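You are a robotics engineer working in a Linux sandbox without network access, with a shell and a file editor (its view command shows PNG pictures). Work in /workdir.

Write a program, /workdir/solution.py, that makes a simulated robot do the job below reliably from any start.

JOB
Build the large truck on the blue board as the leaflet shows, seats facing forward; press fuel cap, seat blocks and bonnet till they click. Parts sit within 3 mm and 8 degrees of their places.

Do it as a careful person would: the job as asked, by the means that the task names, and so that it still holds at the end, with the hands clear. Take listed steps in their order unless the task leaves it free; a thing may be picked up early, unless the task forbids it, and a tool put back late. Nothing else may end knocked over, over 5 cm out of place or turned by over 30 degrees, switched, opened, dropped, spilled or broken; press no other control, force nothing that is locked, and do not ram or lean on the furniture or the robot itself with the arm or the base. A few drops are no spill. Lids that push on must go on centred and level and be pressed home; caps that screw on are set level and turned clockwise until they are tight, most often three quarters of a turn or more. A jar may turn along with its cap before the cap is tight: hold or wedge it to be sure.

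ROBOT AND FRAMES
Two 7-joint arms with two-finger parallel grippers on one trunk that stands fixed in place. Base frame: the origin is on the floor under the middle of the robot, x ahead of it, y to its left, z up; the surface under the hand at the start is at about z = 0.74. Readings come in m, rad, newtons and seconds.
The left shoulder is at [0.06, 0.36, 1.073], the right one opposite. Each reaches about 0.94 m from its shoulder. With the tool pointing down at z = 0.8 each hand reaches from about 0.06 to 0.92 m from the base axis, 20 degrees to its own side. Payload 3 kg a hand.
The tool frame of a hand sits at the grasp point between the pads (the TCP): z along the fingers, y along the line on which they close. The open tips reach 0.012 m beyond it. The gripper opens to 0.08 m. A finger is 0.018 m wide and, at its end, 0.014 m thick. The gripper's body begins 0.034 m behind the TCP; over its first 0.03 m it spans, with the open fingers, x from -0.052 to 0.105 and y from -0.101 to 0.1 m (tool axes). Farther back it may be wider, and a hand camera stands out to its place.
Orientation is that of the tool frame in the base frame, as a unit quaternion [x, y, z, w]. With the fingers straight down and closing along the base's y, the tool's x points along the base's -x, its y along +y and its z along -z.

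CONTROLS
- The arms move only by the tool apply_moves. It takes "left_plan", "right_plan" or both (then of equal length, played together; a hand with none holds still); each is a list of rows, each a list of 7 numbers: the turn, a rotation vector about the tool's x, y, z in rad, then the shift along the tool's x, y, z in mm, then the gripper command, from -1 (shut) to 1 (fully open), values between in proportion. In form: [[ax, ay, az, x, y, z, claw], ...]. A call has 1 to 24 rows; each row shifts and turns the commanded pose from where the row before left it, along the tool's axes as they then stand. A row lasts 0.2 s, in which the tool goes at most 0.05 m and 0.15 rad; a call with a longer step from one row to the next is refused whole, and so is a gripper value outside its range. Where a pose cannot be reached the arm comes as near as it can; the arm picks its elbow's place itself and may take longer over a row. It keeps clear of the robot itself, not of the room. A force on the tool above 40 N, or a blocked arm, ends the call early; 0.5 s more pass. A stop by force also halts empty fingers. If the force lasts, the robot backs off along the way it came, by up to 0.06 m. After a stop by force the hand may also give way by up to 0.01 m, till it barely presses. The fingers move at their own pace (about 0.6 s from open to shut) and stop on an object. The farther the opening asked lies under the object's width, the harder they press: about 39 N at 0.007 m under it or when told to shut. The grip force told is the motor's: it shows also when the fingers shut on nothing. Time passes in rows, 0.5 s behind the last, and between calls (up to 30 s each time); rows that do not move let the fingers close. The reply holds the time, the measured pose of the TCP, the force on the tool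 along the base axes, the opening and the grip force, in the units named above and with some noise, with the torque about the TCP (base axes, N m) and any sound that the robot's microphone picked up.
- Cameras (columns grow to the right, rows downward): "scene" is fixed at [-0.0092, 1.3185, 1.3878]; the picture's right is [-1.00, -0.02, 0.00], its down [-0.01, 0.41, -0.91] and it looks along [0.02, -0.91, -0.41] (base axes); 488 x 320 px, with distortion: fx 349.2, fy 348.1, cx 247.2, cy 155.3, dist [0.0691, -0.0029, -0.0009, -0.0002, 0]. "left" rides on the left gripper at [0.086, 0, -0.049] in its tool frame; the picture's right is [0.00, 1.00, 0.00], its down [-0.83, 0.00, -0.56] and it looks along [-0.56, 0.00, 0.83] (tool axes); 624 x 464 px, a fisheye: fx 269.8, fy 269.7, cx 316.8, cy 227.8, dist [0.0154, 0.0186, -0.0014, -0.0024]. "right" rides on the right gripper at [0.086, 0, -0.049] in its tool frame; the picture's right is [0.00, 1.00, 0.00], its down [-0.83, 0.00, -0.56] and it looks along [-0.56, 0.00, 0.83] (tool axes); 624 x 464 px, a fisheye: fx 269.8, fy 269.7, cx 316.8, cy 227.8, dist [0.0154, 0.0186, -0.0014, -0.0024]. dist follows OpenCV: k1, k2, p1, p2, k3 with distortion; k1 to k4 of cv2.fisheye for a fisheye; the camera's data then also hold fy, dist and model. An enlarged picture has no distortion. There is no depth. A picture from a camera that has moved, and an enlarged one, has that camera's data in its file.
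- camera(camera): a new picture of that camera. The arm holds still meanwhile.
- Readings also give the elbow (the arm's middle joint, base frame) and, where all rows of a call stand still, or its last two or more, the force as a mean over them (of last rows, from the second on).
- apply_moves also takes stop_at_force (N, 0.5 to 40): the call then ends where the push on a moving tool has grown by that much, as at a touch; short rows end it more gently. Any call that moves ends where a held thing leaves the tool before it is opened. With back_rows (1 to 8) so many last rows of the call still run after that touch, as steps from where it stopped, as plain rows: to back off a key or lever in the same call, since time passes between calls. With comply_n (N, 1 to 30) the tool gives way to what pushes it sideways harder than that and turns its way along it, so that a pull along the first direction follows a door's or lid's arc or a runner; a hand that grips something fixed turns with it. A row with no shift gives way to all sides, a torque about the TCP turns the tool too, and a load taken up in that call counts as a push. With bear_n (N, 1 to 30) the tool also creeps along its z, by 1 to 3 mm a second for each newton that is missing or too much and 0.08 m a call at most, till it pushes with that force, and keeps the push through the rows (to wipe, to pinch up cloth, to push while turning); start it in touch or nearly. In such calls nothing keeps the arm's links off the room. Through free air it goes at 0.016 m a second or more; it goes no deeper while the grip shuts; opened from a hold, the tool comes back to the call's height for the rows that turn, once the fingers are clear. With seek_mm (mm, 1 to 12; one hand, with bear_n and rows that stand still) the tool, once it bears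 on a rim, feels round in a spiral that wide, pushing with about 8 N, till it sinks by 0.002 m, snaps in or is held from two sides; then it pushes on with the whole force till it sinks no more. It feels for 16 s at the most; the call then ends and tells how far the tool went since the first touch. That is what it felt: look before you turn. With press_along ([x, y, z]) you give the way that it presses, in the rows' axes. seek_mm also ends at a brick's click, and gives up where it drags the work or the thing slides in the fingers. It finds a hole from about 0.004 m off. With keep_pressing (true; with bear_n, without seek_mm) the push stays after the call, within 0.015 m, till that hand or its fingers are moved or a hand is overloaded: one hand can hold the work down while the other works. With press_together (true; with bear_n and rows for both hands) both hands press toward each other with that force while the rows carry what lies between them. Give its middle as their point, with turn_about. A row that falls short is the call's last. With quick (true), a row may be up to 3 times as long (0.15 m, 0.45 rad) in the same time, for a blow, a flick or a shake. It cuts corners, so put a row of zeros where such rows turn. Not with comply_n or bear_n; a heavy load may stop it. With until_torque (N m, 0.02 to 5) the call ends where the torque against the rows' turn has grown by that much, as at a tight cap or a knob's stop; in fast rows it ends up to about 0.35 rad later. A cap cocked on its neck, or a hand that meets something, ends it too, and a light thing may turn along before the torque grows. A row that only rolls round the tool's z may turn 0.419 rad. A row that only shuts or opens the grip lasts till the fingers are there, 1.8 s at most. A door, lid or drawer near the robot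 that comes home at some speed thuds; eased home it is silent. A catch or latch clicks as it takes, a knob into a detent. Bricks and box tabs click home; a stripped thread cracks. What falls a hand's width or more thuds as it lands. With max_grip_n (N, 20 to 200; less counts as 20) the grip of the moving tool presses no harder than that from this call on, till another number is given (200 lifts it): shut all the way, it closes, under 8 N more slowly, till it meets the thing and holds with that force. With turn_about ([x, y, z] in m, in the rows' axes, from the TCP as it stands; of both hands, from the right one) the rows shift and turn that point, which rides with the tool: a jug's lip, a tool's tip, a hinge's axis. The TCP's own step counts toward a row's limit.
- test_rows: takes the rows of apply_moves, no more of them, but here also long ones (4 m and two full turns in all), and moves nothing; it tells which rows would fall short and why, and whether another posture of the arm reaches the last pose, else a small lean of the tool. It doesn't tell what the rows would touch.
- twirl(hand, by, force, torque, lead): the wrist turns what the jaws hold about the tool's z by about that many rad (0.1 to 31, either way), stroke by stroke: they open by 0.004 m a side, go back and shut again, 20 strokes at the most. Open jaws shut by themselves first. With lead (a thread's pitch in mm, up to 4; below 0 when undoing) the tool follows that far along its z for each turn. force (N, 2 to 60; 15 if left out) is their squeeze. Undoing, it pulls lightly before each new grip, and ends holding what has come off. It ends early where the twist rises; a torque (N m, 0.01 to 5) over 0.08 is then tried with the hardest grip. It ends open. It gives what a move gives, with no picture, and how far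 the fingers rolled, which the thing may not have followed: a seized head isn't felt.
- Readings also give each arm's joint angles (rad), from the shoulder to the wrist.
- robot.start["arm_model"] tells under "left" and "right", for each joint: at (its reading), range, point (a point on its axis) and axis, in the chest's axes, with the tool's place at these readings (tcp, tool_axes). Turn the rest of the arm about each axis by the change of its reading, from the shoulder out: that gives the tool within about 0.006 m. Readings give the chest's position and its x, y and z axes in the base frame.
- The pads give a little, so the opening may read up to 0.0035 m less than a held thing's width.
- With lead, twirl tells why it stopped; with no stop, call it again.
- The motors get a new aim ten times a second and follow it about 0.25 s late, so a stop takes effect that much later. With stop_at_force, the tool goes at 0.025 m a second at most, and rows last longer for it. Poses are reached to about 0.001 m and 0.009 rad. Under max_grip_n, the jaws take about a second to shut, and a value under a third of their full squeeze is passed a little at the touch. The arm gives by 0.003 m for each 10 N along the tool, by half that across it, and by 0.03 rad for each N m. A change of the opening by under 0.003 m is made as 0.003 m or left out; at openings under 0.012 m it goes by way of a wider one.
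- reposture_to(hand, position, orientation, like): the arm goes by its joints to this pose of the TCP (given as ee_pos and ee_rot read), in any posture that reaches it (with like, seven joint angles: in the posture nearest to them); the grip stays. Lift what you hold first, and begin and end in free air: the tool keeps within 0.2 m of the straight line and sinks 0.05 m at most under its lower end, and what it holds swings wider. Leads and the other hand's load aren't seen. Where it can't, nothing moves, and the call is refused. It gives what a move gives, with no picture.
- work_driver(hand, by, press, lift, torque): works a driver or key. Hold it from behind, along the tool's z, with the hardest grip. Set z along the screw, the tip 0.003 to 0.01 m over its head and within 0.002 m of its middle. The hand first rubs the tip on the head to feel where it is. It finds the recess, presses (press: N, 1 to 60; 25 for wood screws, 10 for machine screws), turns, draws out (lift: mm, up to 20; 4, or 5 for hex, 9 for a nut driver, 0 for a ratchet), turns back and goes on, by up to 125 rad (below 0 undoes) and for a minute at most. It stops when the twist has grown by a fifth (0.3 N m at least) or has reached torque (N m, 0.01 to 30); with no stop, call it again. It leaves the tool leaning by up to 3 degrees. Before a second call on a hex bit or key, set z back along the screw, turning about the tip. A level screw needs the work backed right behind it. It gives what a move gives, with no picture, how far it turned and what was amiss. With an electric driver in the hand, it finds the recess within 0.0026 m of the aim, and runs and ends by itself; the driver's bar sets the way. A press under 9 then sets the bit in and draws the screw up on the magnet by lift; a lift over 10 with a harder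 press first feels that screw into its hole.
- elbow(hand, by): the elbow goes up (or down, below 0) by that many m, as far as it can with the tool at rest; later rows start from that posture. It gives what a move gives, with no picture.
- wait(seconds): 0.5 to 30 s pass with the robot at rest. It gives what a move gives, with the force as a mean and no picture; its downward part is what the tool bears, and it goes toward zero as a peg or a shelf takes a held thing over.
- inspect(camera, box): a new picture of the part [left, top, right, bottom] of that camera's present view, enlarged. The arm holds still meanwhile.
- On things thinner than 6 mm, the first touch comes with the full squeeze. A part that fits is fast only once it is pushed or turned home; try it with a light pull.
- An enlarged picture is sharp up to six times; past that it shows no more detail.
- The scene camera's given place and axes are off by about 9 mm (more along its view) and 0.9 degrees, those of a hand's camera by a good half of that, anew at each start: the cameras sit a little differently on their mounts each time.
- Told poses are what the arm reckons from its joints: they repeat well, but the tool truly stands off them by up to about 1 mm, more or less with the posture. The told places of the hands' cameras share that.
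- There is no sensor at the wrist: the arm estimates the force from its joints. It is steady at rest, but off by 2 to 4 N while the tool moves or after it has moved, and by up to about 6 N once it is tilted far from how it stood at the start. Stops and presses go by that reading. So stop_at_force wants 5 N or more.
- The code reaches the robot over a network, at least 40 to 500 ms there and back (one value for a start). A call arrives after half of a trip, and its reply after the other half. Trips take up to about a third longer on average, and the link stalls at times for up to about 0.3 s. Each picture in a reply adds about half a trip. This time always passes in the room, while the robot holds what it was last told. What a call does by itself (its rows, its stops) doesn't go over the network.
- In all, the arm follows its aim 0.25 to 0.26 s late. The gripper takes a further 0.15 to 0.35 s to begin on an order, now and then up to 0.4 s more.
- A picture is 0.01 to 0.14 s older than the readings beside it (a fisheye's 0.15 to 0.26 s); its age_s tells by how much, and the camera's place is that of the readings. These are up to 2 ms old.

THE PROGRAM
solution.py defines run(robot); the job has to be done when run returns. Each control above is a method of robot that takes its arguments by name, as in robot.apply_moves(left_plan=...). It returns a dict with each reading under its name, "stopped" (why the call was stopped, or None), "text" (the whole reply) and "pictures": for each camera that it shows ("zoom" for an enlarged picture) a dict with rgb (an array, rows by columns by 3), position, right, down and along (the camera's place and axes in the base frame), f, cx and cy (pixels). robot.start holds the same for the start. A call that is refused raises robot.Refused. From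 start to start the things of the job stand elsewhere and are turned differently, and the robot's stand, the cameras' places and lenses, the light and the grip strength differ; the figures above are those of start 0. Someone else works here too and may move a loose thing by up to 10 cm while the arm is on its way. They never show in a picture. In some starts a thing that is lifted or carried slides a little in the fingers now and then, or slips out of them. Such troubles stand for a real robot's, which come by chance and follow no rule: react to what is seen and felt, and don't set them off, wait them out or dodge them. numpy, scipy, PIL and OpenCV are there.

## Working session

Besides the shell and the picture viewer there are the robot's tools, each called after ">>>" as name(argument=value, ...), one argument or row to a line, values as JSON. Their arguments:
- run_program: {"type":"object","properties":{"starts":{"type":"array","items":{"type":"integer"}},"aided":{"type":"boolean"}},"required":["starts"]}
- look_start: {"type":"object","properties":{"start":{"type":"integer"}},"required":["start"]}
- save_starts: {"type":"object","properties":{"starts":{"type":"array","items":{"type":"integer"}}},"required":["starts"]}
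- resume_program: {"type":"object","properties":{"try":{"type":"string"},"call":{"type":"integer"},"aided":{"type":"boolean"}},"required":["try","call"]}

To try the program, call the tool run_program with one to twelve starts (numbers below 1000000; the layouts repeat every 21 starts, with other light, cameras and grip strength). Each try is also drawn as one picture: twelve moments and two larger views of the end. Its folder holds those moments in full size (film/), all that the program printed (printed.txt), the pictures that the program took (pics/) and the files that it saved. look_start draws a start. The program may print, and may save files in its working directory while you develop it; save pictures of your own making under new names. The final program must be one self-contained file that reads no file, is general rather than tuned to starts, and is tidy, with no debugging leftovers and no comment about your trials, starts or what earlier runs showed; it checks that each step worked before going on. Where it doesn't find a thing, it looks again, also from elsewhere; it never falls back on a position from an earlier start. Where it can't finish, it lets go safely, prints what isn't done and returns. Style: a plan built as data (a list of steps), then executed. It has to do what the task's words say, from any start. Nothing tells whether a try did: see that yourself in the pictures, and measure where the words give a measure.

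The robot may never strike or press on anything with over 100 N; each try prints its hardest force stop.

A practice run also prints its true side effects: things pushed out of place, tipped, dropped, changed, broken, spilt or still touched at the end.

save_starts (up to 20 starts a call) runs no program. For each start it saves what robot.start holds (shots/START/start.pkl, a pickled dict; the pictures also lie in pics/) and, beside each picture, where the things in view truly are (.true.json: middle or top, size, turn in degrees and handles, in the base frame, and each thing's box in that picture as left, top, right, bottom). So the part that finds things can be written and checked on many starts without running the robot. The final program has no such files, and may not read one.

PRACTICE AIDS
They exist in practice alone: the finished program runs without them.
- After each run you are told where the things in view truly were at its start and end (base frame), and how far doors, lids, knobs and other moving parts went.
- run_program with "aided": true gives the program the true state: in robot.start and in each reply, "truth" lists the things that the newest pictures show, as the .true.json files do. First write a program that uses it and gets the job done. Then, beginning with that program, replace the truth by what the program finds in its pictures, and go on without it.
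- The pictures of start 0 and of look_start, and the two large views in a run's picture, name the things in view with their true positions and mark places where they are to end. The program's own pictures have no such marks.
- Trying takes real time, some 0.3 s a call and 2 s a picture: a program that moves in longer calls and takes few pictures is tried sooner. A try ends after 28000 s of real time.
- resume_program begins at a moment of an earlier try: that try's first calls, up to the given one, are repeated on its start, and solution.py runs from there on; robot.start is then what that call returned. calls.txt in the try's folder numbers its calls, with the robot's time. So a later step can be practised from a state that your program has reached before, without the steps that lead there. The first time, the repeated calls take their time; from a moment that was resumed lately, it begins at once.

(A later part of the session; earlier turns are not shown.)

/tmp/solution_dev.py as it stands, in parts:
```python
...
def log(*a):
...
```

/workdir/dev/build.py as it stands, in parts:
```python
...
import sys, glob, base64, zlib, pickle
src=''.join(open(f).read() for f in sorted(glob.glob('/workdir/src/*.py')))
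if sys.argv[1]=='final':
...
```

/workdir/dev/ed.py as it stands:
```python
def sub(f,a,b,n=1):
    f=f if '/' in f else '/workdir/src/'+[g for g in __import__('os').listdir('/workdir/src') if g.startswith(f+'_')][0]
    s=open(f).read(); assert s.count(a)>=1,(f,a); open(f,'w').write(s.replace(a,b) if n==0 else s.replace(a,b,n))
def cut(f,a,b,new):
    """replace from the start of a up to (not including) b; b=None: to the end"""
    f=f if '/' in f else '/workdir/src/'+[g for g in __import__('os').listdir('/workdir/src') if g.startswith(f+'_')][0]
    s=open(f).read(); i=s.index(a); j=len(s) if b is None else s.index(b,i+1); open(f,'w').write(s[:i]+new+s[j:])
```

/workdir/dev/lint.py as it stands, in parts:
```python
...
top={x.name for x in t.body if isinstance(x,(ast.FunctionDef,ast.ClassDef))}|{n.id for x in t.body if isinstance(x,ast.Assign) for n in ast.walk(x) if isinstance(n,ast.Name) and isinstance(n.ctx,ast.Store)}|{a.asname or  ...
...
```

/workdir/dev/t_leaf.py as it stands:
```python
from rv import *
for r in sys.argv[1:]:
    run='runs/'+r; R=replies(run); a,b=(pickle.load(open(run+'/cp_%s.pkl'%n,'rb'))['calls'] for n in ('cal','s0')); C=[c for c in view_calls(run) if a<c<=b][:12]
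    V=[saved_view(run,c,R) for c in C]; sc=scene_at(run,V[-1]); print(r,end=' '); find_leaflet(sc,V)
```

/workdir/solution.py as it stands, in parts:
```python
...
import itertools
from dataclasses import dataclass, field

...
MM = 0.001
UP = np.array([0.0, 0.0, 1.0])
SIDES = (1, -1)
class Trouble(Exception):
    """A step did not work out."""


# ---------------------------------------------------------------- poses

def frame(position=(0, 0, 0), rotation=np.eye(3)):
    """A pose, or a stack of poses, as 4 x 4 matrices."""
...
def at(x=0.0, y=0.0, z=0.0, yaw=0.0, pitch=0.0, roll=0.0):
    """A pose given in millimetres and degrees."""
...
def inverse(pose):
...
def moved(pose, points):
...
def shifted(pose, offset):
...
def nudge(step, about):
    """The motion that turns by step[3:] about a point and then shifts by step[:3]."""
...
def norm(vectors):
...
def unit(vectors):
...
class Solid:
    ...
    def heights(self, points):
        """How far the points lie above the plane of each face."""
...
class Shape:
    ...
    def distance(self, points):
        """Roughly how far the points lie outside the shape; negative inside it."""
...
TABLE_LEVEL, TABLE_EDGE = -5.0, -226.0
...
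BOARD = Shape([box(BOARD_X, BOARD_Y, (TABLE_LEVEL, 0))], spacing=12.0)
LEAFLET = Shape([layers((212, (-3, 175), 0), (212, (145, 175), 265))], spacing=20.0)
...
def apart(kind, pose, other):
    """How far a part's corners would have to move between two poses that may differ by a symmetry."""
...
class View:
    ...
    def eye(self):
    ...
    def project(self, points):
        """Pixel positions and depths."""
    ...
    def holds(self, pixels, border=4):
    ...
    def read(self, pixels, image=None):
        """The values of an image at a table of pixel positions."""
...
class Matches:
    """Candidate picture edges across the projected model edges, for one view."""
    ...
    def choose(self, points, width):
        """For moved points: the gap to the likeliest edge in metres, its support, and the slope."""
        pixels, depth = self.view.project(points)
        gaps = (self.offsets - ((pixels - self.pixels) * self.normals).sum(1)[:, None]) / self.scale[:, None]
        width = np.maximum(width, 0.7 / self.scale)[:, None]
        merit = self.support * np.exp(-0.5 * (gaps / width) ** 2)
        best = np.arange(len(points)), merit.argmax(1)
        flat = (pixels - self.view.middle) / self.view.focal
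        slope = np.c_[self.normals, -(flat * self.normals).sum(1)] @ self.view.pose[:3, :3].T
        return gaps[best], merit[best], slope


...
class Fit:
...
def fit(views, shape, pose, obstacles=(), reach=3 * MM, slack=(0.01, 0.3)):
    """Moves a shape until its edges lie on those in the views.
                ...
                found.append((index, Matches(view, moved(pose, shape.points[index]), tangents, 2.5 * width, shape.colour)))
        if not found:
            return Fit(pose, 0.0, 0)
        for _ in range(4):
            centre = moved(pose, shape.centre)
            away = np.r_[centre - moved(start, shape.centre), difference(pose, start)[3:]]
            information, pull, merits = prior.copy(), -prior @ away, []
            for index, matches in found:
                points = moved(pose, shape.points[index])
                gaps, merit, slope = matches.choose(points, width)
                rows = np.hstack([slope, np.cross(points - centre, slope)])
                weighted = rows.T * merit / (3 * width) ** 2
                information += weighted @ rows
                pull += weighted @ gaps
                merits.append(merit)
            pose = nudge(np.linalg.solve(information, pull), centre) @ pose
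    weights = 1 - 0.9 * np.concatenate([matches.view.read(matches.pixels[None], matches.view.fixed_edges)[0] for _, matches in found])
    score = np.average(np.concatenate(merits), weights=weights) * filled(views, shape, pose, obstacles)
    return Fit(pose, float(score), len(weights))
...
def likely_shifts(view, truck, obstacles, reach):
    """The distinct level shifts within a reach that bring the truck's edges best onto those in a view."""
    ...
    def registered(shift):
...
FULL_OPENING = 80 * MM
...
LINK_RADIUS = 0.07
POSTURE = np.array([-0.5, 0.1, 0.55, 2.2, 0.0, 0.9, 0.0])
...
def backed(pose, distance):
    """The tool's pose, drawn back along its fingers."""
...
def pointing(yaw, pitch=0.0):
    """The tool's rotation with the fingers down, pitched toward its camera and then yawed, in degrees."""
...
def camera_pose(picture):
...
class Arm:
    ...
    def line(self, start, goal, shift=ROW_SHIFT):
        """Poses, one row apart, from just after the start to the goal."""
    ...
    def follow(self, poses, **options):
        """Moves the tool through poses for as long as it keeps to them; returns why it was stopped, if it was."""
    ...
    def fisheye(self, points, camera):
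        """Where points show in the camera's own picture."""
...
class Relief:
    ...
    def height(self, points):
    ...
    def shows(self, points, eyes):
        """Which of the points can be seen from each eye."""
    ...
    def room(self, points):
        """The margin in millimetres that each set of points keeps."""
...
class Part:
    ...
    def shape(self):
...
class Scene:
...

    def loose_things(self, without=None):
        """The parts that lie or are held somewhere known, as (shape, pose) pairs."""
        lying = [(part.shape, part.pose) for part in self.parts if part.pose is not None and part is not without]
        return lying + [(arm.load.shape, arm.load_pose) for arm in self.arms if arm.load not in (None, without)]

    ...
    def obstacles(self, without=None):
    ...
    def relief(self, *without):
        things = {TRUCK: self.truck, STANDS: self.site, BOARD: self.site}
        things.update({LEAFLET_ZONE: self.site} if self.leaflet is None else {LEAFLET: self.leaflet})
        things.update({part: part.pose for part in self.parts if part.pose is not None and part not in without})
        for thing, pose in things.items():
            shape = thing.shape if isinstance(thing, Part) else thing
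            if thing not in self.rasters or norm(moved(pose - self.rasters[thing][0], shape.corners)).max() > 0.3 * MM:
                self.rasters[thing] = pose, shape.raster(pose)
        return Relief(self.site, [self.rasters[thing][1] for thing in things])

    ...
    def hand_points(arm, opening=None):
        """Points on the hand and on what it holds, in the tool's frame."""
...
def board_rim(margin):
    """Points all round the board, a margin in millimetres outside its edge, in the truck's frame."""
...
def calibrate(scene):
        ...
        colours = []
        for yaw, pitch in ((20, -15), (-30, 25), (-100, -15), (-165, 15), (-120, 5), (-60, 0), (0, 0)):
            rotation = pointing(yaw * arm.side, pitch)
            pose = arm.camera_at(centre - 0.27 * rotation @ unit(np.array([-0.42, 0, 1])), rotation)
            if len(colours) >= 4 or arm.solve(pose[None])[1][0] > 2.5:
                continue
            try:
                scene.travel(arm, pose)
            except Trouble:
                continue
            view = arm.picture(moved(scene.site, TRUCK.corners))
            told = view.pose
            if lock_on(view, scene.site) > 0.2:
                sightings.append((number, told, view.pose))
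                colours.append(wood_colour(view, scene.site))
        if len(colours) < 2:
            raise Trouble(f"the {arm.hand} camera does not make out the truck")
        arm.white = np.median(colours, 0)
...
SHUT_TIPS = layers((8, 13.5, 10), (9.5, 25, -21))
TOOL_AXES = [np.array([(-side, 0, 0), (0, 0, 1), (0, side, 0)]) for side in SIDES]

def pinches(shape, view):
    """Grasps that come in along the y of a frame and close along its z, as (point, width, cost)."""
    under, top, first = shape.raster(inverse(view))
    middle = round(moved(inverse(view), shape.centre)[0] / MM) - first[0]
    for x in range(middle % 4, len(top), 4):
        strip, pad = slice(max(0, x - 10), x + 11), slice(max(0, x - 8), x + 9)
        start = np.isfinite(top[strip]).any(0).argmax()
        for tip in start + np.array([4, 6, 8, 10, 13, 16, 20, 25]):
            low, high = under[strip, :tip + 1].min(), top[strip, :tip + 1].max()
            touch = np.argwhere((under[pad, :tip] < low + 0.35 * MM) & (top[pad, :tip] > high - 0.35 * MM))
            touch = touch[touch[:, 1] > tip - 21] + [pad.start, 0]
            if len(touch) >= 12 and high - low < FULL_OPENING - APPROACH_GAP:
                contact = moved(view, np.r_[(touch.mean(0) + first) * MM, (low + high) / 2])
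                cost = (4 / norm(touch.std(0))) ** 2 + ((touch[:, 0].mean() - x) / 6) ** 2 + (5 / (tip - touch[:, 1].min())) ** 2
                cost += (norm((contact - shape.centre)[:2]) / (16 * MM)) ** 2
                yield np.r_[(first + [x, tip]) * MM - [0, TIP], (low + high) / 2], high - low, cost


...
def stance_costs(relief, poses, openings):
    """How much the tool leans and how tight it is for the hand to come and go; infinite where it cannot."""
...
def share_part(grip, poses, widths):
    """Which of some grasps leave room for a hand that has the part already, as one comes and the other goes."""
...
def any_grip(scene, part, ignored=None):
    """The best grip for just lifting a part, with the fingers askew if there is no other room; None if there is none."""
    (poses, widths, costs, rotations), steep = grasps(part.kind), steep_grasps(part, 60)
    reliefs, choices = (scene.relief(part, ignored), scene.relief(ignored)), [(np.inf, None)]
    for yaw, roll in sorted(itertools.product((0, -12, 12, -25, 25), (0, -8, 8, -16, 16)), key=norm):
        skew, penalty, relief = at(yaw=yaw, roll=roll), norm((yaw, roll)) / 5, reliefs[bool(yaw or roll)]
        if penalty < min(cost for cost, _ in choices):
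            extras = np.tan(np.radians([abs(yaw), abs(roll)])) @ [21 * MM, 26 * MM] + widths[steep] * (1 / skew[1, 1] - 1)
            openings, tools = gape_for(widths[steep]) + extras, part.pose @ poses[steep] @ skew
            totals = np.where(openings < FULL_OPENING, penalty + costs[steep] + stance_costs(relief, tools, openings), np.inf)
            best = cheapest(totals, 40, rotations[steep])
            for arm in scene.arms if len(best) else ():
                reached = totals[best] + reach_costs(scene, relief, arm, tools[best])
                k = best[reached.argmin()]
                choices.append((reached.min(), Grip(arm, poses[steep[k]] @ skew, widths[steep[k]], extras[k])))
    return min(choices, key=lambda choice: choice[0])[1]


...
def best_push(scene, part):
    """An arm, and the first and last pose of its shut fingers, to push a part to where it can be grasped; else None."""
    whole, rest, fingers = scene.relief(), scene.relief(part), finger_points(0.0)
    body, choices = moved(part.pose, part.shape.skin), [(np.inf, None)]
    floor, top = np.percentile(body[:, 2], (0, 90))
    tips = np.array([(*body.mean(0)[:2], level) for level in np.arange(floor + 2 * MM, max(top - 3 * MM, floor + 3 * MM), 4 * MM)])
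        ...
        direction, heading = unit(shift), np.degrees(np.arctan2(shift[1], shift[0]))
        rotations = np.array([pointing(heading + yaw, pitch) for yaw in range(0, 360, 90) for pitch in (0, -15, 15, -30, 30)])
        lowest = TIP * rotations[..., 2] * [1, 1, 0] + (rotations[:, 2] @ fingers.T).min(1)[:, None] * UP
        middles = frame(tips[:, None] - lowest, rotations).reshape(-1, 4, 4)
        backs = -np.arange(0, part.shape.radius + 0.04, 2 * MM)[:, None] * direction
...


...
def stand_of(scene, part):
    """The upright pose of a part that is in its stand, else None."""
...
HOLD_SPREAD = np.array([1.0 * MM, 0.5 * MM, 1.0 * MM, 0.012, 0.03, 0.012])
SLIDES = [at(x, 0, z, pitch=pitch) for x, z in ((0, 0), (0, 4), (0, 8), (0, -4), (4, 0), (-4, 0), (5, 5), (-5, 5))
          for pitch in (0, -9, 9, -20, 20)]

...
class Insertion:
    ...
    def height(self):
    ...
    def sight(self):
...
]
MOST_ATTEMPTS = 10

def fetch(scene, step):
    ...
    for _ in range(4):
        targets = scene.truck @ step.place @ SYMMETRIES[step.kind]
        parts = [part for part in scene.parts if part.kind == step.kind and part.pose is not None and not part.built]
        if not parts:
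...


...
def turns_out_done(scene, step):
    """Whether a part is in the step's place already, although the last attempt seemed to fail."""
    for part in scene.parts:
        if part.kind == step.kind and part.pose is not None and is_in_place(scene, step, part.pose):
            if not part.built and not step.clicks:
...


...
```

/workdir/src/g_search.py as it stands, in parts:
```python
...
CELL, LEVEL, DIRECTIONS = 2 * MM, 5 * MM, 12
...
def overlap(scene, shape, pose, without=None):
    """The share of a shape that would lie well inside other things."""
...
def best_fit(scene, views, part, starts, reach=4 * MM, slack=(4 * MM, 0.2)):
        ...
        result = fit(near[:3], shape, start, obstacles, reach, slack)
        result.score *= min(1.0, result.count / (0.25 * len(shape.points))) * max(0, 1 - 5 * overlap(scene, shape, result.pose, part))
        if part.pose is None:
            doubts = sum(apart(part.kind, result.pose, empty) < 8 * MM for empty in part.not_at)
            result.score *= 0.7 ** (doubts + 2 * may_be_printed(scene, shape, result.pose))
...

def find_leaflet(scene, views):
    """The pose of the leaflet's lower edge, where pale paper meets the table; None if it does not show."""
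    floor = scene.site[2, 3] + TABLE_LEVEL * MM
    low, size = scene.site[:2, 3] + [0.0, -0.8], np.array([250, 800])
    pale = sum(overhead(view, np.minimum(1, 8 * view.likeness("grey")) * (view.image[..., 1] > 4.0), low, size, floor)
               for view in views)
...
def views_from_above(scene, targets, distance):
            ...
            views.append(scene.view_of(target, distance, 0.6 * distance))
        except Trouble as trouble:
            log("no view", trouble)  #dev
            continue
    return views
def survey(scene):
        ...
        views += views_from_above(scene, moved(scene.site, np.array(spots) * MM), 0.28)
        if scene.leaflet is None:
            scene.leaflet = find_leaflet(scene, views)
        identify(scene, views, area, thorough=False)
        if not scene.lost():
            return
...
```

```bash
cd /workdir; export OMP_NUM_THREADS=1 OPENBLAS_NUM_THREADS=1; cp -r src /tmp/src_before_tidy; cat > /tmp/tidy.py <<'E'
import glob
F={f[4]:f for f in glob.glob('src/*.py')}
L={k:open(f).read().split('\n') for k,f in F.items()}
def put(k,n,text,count=1):
    for i in range(count): L[k][n-1+i]=None
    L[k][n-1]=text.strip('\n')
put('c',147,'''
                points = moved(pose, shape.points[index])
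                found.append((index, Matches(view, points, tangents, 2.5 * width, shape.colour)))''')
put('c',163,'''
    explained = [matches.view.read(matches.pixels[None], matches.view.fixed_edges)[0] for _, matches in found]
    weights = 1 - 0.9 * np.concatenate(explained)''')
put('c',266,'''
        shifts = likely_shifts(view, truck, obstacles, reach)
        results += [registered(shift) for shift in shifts if norm(shift) > 0.7 * MM]''')
put('d',138,'''
            wish = 0.3 * (np.clip(joints, low + 0.3, high - 0.3) - joints + (POSTURE - joints) * np.eye(7)[2])''')
put('d',216,'''
        stops = [self.pose, goal] if via is None else [self.pose, via, goal]
        poses = [pose for start, end in zip(stops, stops[1:]) for pose in self.line(start, end, step)]''')
put('e',22,'''
                np.maximum(window, top[tuple(map(slice, low - start, high - start))], window)''')
put('e',31,'''
        index = (points[..., :2] / MM + 0.5).astype(int) - self.first - (points[..., :2] < 0)
        x, y = (np.clip(index[..., k], 0, self.SIZE[k] - 1) for k in (0, 1))''',2)
put('e',73,'''
    BALL = LINK_RADIUS * unit(np.array([*np.eye(3), *-np.eye(3), *itertools.product(SIDES, SIDES, [-1])]))''')
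put('e',101,'''
        if self.leaflet is not None:
            possible &= LEAFLET.distance(moved(inverse(self.leaflet), points)) > 0
        return possible''')
put('e',154,'''
            stretches = zip([first, *across], across)
            checked = np.array([pose for a, b in stretches for pose in [a, *arm.line(a, b, 15 * MM)]])''')
put('f',21,'''
            raised = shifted(arm.pose, 0.03 * UP)
            arm.follow(arm.line(arm.pose, raised) + arm.line(raised, goal) + [goal] * 2)''')
put('f',29,'''
                rims = (arm.fisheye(moved(sites, board_rim(side * margin)), camera_pose(picture)) for side in SIDES)
                outer, inner = (cv2.remap(blue, rim.astype(np.float32), None, cv2.INTER_LINEAR) for rim in rims)''',2)
put('f',94,'''
        spreads = np.tile(np.repeat([5 * MM, 0.01], 3), 2)
        return np.r_[np.ravel(misses / np.repeat([0.7 * MM, 0.002], 3)), values[:12] / spreads]''')
put('g',129,'''
    edges = volume[np.median(samples[..., 0]).astype(int) + 1].max(-1)
    busy = cv2.blur(edges.astype(np.float32), (2 * border, 2 * border))''')
put('g',148,'''
    things = [(BOARD, scene.site), (LEAFLET, scene.leaflet), *scene.obstacles(without)]
    inside = [other.distance(moved(inverse(place), points)) < -2 * MM for other, place in things if place is not None]''',2)
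put('g',155,'''
    if scene.leaflet is None:
        return False
    return LEAFLET.distance(moved(inverse(scene.leaflet) @ pose, shape.corners)).min() < 6 * MM''')
put('g',161,'''
    twins = [other.pose for other in scene.lying(part.kind) if other is not part]''')
put('g',164,'''
        near = [view for view in views if view.holds(view.project(centre)[0], -40)]
        near.sort(key=lambda view: norm(view.eye - centre))''')
put('g',166,'''
        result.score *= min(1.0, result.count / (0.25 * len(shape.points)))
        result.score *= max(0, 1 - 5 * overlap(scene, shape, result.pose, part))''')
put('g',183,'''
    spots = np.array([(x, y, TABLE_LEVEL) for x in range(-400, 401, 10) for y in range(135, 340, 3)]) * MM
    poses = scene.site @ shifted(np.array([at(yaw=yaw) for yaw in range(-24, 25, 2)])[:, None], spots)''',2)
put('g',188,'''
        points = moved(poses, np.array([(x, y, 0) for x in xs]) * MM)[..., :2]
        cells = ((points - low) / CELL + 0.5).astype(int).clip(0, size - 1)''')
put('g',257,'''
        hidden = 1 - relief.shows(points, eyes).mean(1)
        return 5 * hidden + 8 * np.maximum(0, sight @ unlike - 0.5) + 6 * (sight[:, 2] - 0.85) ** 2''')
put('h',25,'''
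                cost = (4 / norm(touch.std(0))) ** 2 + ((touch[:, 0].mean() - x) / 6) ** 2
                cost += (5 / (tip - touch[:, 1].min())) ** 2''')
put('h',32,'''
    """The tool's poses on a part that hold it firmly; for each the width, a cost and the number of its rotation."""''')
put('h',123,'''
                placed = moved(inverse(pose) @ backed(poses[fits], coming), points[fits])
                fits[fits] = shape.distance(placed).min(1) > margin''')
put('h',133,'''
    centres = moved(scene.site, np.array([(x, y, z) for x, y in MEETING_SPOTS for z in (150, 200)]) * MM)''')
put('h',135,'''
    floor = scene.site[2, 3]
    costs = 8 * (meetings[:, 2, 3] - floor) + 2 * (relief.height(meetings[:, :3, 3]) > floor + 0.025)''')
put('h',204,'''
    """The best grip for just lifting a part, with the fingers askew if there is no other room; else None."""''')
put('h',210,'''
            extras = np.tan(np.radians([abs(yaw), abs(roll)])) @ [21 * MM, 26 * MM]
            extras = extras + widths[steep] * (1 / skew[1, 1] - 1)''')
put('h',212,'''
            totals = penalty + costs[steep] + stance_costs(relief, tools, openings)
            totals[openings >= FULL_OPENING] = np.inf''')
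put('h',231,'''
        free = np.logical_and.accumulate(blocked < blocked[0] + 0.004) & (outside < max(5 * MM, outside[0]))
        shifts = shifts[free][2:]
        stances = [stance_costs(relief, shifted(part.pose, shift) @ poses[steep], openings) for shift in shifts]
        totals = [(costs[steep] + stance).min() + 20 * norm(shift) for shift, stance in zip(shifts, stances)]''',3)
put('h',248,'''
    facing = unit(patch @ normals * [1, 1, 0]) @ -direction
    aside = (patch @ points - points.mean(0)) @ np.cross(UP, direction)''')
put('h',257,'''
    levels = np.arange(floor + 2 * MM, max(top - 3 * MM, floor + 3 * MM), 4 * MM)
    tips = np.array([(*body.mean(0)[:2], level) for level in levels])''')
put('h',260,'''
        rotations = np.array([pointing(heading + yaw, pitch)
                              for yaw in range(0, 360, 90) for pitch in (0, -15, 15, -30, 30)])''')
put('h',264,'''
        free = [whole.room(moved(shifted(middles, back), fingers)) >= 2 for back in backs]
        firsts = shifted(middles, backs[np.argmax(free, 0)])''')
put('h',269,'''
        path = [shifted(firsts, share * ways) for share in np.linspace(0, 1, 6)]
        totals += np.max([stance_costs(rest, poses, np.zeros(len(poses))) for poses in path], 0)''')
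put('h',283,'''
    flats = ((relief.heights < floor + level).astype(np.uint8) for level in (3 * MM, 50 * MM))
    low, tall = (cv2.distanceTransform(flat, cv2.DIST_L2, 3).ravel()[relief.cells(spots)] for flat in flats)''',2)
put('i',38,'''
        bottom, new_bottom = (moved(each, shape.corners)[:, 2].min() for each in (part.pose, pose))
        pose = shifted(pose, (bottom - new_bottom) * UP)''')
put('i',68,'''
            arm.load, arm.width, part.pose = part, grip.width, None
            arm.hold = inverse(grip.grasp @ nudge(slip, np.zeros(3)))''')
put('i',133,'''
    """Lifts a part that is hard to get at into the open; else moves a neighbour away, or pushes the part out."""''')
put('i',140,'''
    neighbours = [other for other in scene.lying() if other is not part and not other.built
                  and norm(other.centre - part.centre) < other.shape.radius + 0.12
                  and stand_of(scene, other) is None and any_grip(scene, other)]
    neighbours.sort(key=lambda other: norm(other.centre - part.centre))''',3)
put('i',168,'''
        starts = arm.pose @ SLIDES @ arm.hold
        slid = max((fit(views, part.shape, start, obstacles, 4 * MM, slack / 9) for start in starts),''')
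put('i',219,'''
    has_slid = apart(part.kind, giver.arm.hold, inverse(giver.grasp)) > 2.5 * MM
    if has_slid and not share_part(held, taker.grasp[None], np.array([taker.width])):''')
put('i',236,'''
    tools = shifted(target @ inverse(arm.hold), heights[:, None] * UP)
    points = moved(tools, np.vstack([scene.hand_points(arm), skin]))''')
for k in L: open(F[k],'w').write('\n'.join(l for l in L[k] if l is not None))
E
python3 /tmp/tidy.py; PYTHONPATH=dev python3 - <<'E'
from ed import *
sub('a','from dataclasses import dataclass, field','from dataclasses import dataclass')
sub('c','''        pixels, depth = self.view.project(points)
        gaps''','''        pixels = self.view.project(points)[0]
        gaps''')
sub('e','''        except Trouble as trouble:
            log("swing", trouble)  #dev''','''        except Trouble:
            log("swing", traceback.format_exc().splitlines()[-1])  #dev''')
sub('e','''            except Trouble as trouble:
                log("no vantage", farther, trouble)  #dev''','''            except Trouble:
                log("no vantage", farther, traceback.format_exc().splitlines()[-1])  #dev''')
sub('g','''        except Trouble as trouble:
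            log("no view", trouble)  #dev''','''        except Trouble:
            log("no view", traceback.format_exc().splitlines()[-1])  #dev''')
sub('e','''    def loose_things(self, without=None):
        """The parts that lie or are held somewhere known, as (shape, pose) pairs."""
        lying = [(part.shape, part.pose) for part in self.parts if part.pose is not None and part is not without]
''','''    def lying(self, kind=None):
        """The parts, or those of one kind, that lie somewhere known."""
        return [part for part in self.parts if part.pose is not None and kind in (None, part.kind)]

    def loose_things(self, without=None):
        """The parts that lie or are held somewhere known, as (shape, pose) pairs."""
        lying = [(part.shape, part.pose) for part in self.lying() if part is not without]
''')
sub('e','for part in self.parts if part.pose is not None and part not in without}','for part in self.lying() if part not in without}')
sub('j','parts = [part for part in scene.parts if part.kind == step.kind and part.pose is not None and not part.built]','parts = [part for part in scene.lying(step.kind) if not part.built]')
sub('j','''    for part in scene.parts:
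        if part.kind == step.kind and part.pose is not None and is_in_place''','''    for part in scene.lying(step.kind):
        if is_in_place''')
sub('h','''TOOL_AXES =''','''MEETING_SPOTS = [(0, -110), (230, -30), (-200, -30), (0, 60)]
TOOL_AXES =''')
sub('i','''SLIDES = [at(x, 0, z, pitch=pitch) for x, z in ((0, 0), (0, 4), (0, 8), (0, -4), (4, 0), (-4, 0), (5, 5), (-5, 5))
          for pitch in (0, -9, 9, -20, 20)]''','''SLIDES = np.array([at(x, 0, z, pitch=pitch) for pitch in (0, -9, 9, -20, 20)
                   for x, z in ((0, 0), (0, 4), (0, 8), (0, -4), (4, 0), (-4, 0), (5, 5), (-5, 5))])''')
sub('j','MOST_ATTEMPTS = 10','MOST_ATTEMPTS = 12')
sub('j','''        except Trouble as trouble:
            print(f"{step.kind}: {trouble}")
            log("Trouble", trouble, traceback.format_exc().splitlines()[-4:-1:2] if "refused" in str(trouble) else "")  #dev''','''        except SETBACKS as trouble:
            print(f"{step.kind}: {trouble}")
            log("Trouble", trouble, traceback.format_exc() if "refused" in str(trouble) or not isinstance(trouble, Trouble) else "")  #dev''')
sub('j','except Trouble as trouble:','except SETBACKS as trouble:',0)
sub('a','''    """A step did not work out."""
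''','''    """A step did not work out."""


# A view or a height map with nothing usable in it can also make the numerical code give up.
SETBACKS = (Trouble, ValueError, LookupError, TypeError, cv2.error)
''')
E
diff -r /tmp/src_before_tidy src | grep -c '^[<>]'; python3 dev/build.py final; python3 dev/lint.py; awk 'length>120' solution.py; diff /tmp/src_before_tidy/g_search.py src/g_search.py | head -70
```

```text
188
2434 lines
once: ['numpy']
129c129,130
<     busy = cv2.blur(volume[np.median(samples[..., 0]).astype(int) + 1].max(-1).astype(np.float32), (2 * border, 2 * border))
---
>     edges = volume[np.median(samples[..., 0]).astype(int) + 1].max(-1)
>     busy = cv2.blur(edges.astype(np.float32), (2 * border, 2 * border))
148,149c149,150
<     inside = [other.distance(moved(inverse(place), points)) < -2 * MM
<               for other, place in [(BOARD, scene.site), (LEAFLET, scene.leaflet), *scene.obstacles(without)] if place is not None]
---
>     things = [(BOARD, scene.site), (LEAFLET, scene.leaflet), *scene.obstacles(without)]
>     inside = [other.distance(moved(inverse(place), points)) < -2 * MM for other, place in things if place is not None]
155c156,158
<     return scene.leaflet is not None and LEAFLET.distance(moved(inverse(scene.leaflet) @ pose, shape.corners)).min() < 6 * MM
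---
>     if scene.leaflet is None:
>         return False
>     return LEAFLET.distance(moved(inverse(scene.leaflet) @ pose, shape.corners)).min() < 6 * MM
161c164
<     twins = [other.pose for other in scene.parts if other.kind == part.kind and other is not part and other.pose is not None]
---
>     twins = [other.pose for other in scene.lying(part.kind) if other is not part]
164c167,168
<         near = sorted((view for view in views if view.holds(view.project(centre)[0], -40)), key=lambda view: norm(view.eye - centre))
---
>         near = [view for view in views if view.holds(view.project(centre)[0], -40)]
>         near.sort(key=lambda view: norm(view.eye - centre))
166c170,171
<         result.score *= min(1.0, result.count / (0.25 * len(shape.points))) * max(0, 1 - 5 * overlap(scene, shape, result.pose, part))
---
>         result.score *= min(1.0, result.count / (0.25 * len(shape.points)))
>         result.score *= max(0, 1 - 5 * overlap(scene, shape, result.pose, part))
183,184c188,189
<     poses = scene.site @ shifted(np.array([at(yaw=yaw) for yaw in range(-24, 25, 2)])[:, None],
<                                  np.array([(x, y, TABLE_LEVEL) for x in range(-400, 401, 10) for y in range(135, 340, 3)]) * MM)
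---
>     spots = np.array([(x, y, TABLE_LEVEL) for x in range(-400, 401, 10) for y in range(135, 340, 3)]) * MM
>     poses = scene.site @ shifted(np.array([at(yaw=yaw) for yaw in range(-24, 25, 2)])[:, None], spots)
188c193,194
<         cells = ((moved(poses, np.array([(x, y, 0) for x in xs]) * MM)[..., :2] - low) / CELL + 0.5).astype(int).clip(0, size - 1)
---
>         points = moved(poses, np.array([(x, y, 0) for x in xs]) * MM)[..., :2]
>         cells = ((points - low) / CELL + 0.5).astype(int).clip(0, size - 1)
216,217c222,223
<         except Trouble as trouble:
<             log("no view", trouble)  #dev
---
>         except Trouble:
>             log("no view", traceback.format_exc().splitlines()[-1])  #dev
257c263,264
<         return 5 * (1 - relief.shows(points, eyes).mean(1)) + 8 * np.maximum(0, sight @ unlike - 0.5) + 6 * (sight[:, 2] - 0.85) ** 2
---
>         hidden = 1 - relief.shows(points, eyes).mean(1)
>         return 5 * hidden + 8 * np.maximum(0, sight @ unlike - 0.5) + 6 * (sight[:, 2] - 0.85) ** 2
```

```bash
cd /workdir; ls; wc -l src/*.py solution.py; cat dev/main_exp.py
```

```text
dev
pics
runs
shots
solution.py
src
start0
   268 src/a_geometry.py
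   119 src/b_models.py
   274 src/c_vision.py
   271 src/d_arms.py
   319 src/e_scene.py
   101 src/f_setup.py
   266 src/g_search.py
   309 src/h_grasps.py
   397 src/i_skills.py
   137 src/j_plan.py
  2434 solution.py
  4895 total
import warnings; warnings.filterwarnings("ignore", "Gimbal")
LAST = 99
def run(robot):
    scene = begin(robot)
    if not STATE:
        calibrate(scene); checkpoint(scene, "cal")
        survey(scene); checkpoint(scene, "s0")
    k = 0
    try:
        for k, step in enumerate(PLAN):
            if k < sum(p.built for p in scene.parts): continue
            log("=== STEP", k, step.kind)
            if not carry_out(scene, step): print("FAILED step", k); break
            checkpoint(scene, "s%d" % (k + 1))
            if k >= LAST: break
        else:
            withdraw(scene)
    except Exception as e:
        print(k, repr(e)); log(traceback.format_exc())
    print("%d built, t %.0f real %.0f cpu %.0f" % (sum(p.built for p in scene.parts), Recorder.t, time.time() - _T0, time.process_time()))
```

```bash
cd /workdir; export OMP_NUM_THREADS=1 OPENBLAS_NUM_THREADS=1; (timeout 400 python3 dev/t_mc.py 1 7 2>&1 | tail -8) & (timeout 400 python3 dev/t_lost.py 0 3 2>&1 | tail -8); wait; timeout 100 python3 dev/t_leaf.py 025_start7 | tail -3
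```

```text
025_start8 525 windscreen (-253, -73) 4 1 identify windscreen True 0.57 [-224.73  -76.15   12.55 -175.48  -88.86  174.48]
   9s
025_start9 1177 door (-267, 51) 4 1 identify door True 0.54 [-267.23   55.42    7.94  -91.2    12.25  -90.42]
   8s
[(('dashboard', 'move'), 2), (('engine', 'grip'), 1), (('fuel cap', 'move'), 1), (('seat', 'move'), 2), (('seat block', 'move'), 1)]
025_start7 leaflet 0.9656244 [-70. 195.  -5.   0.   0.   0.]
```

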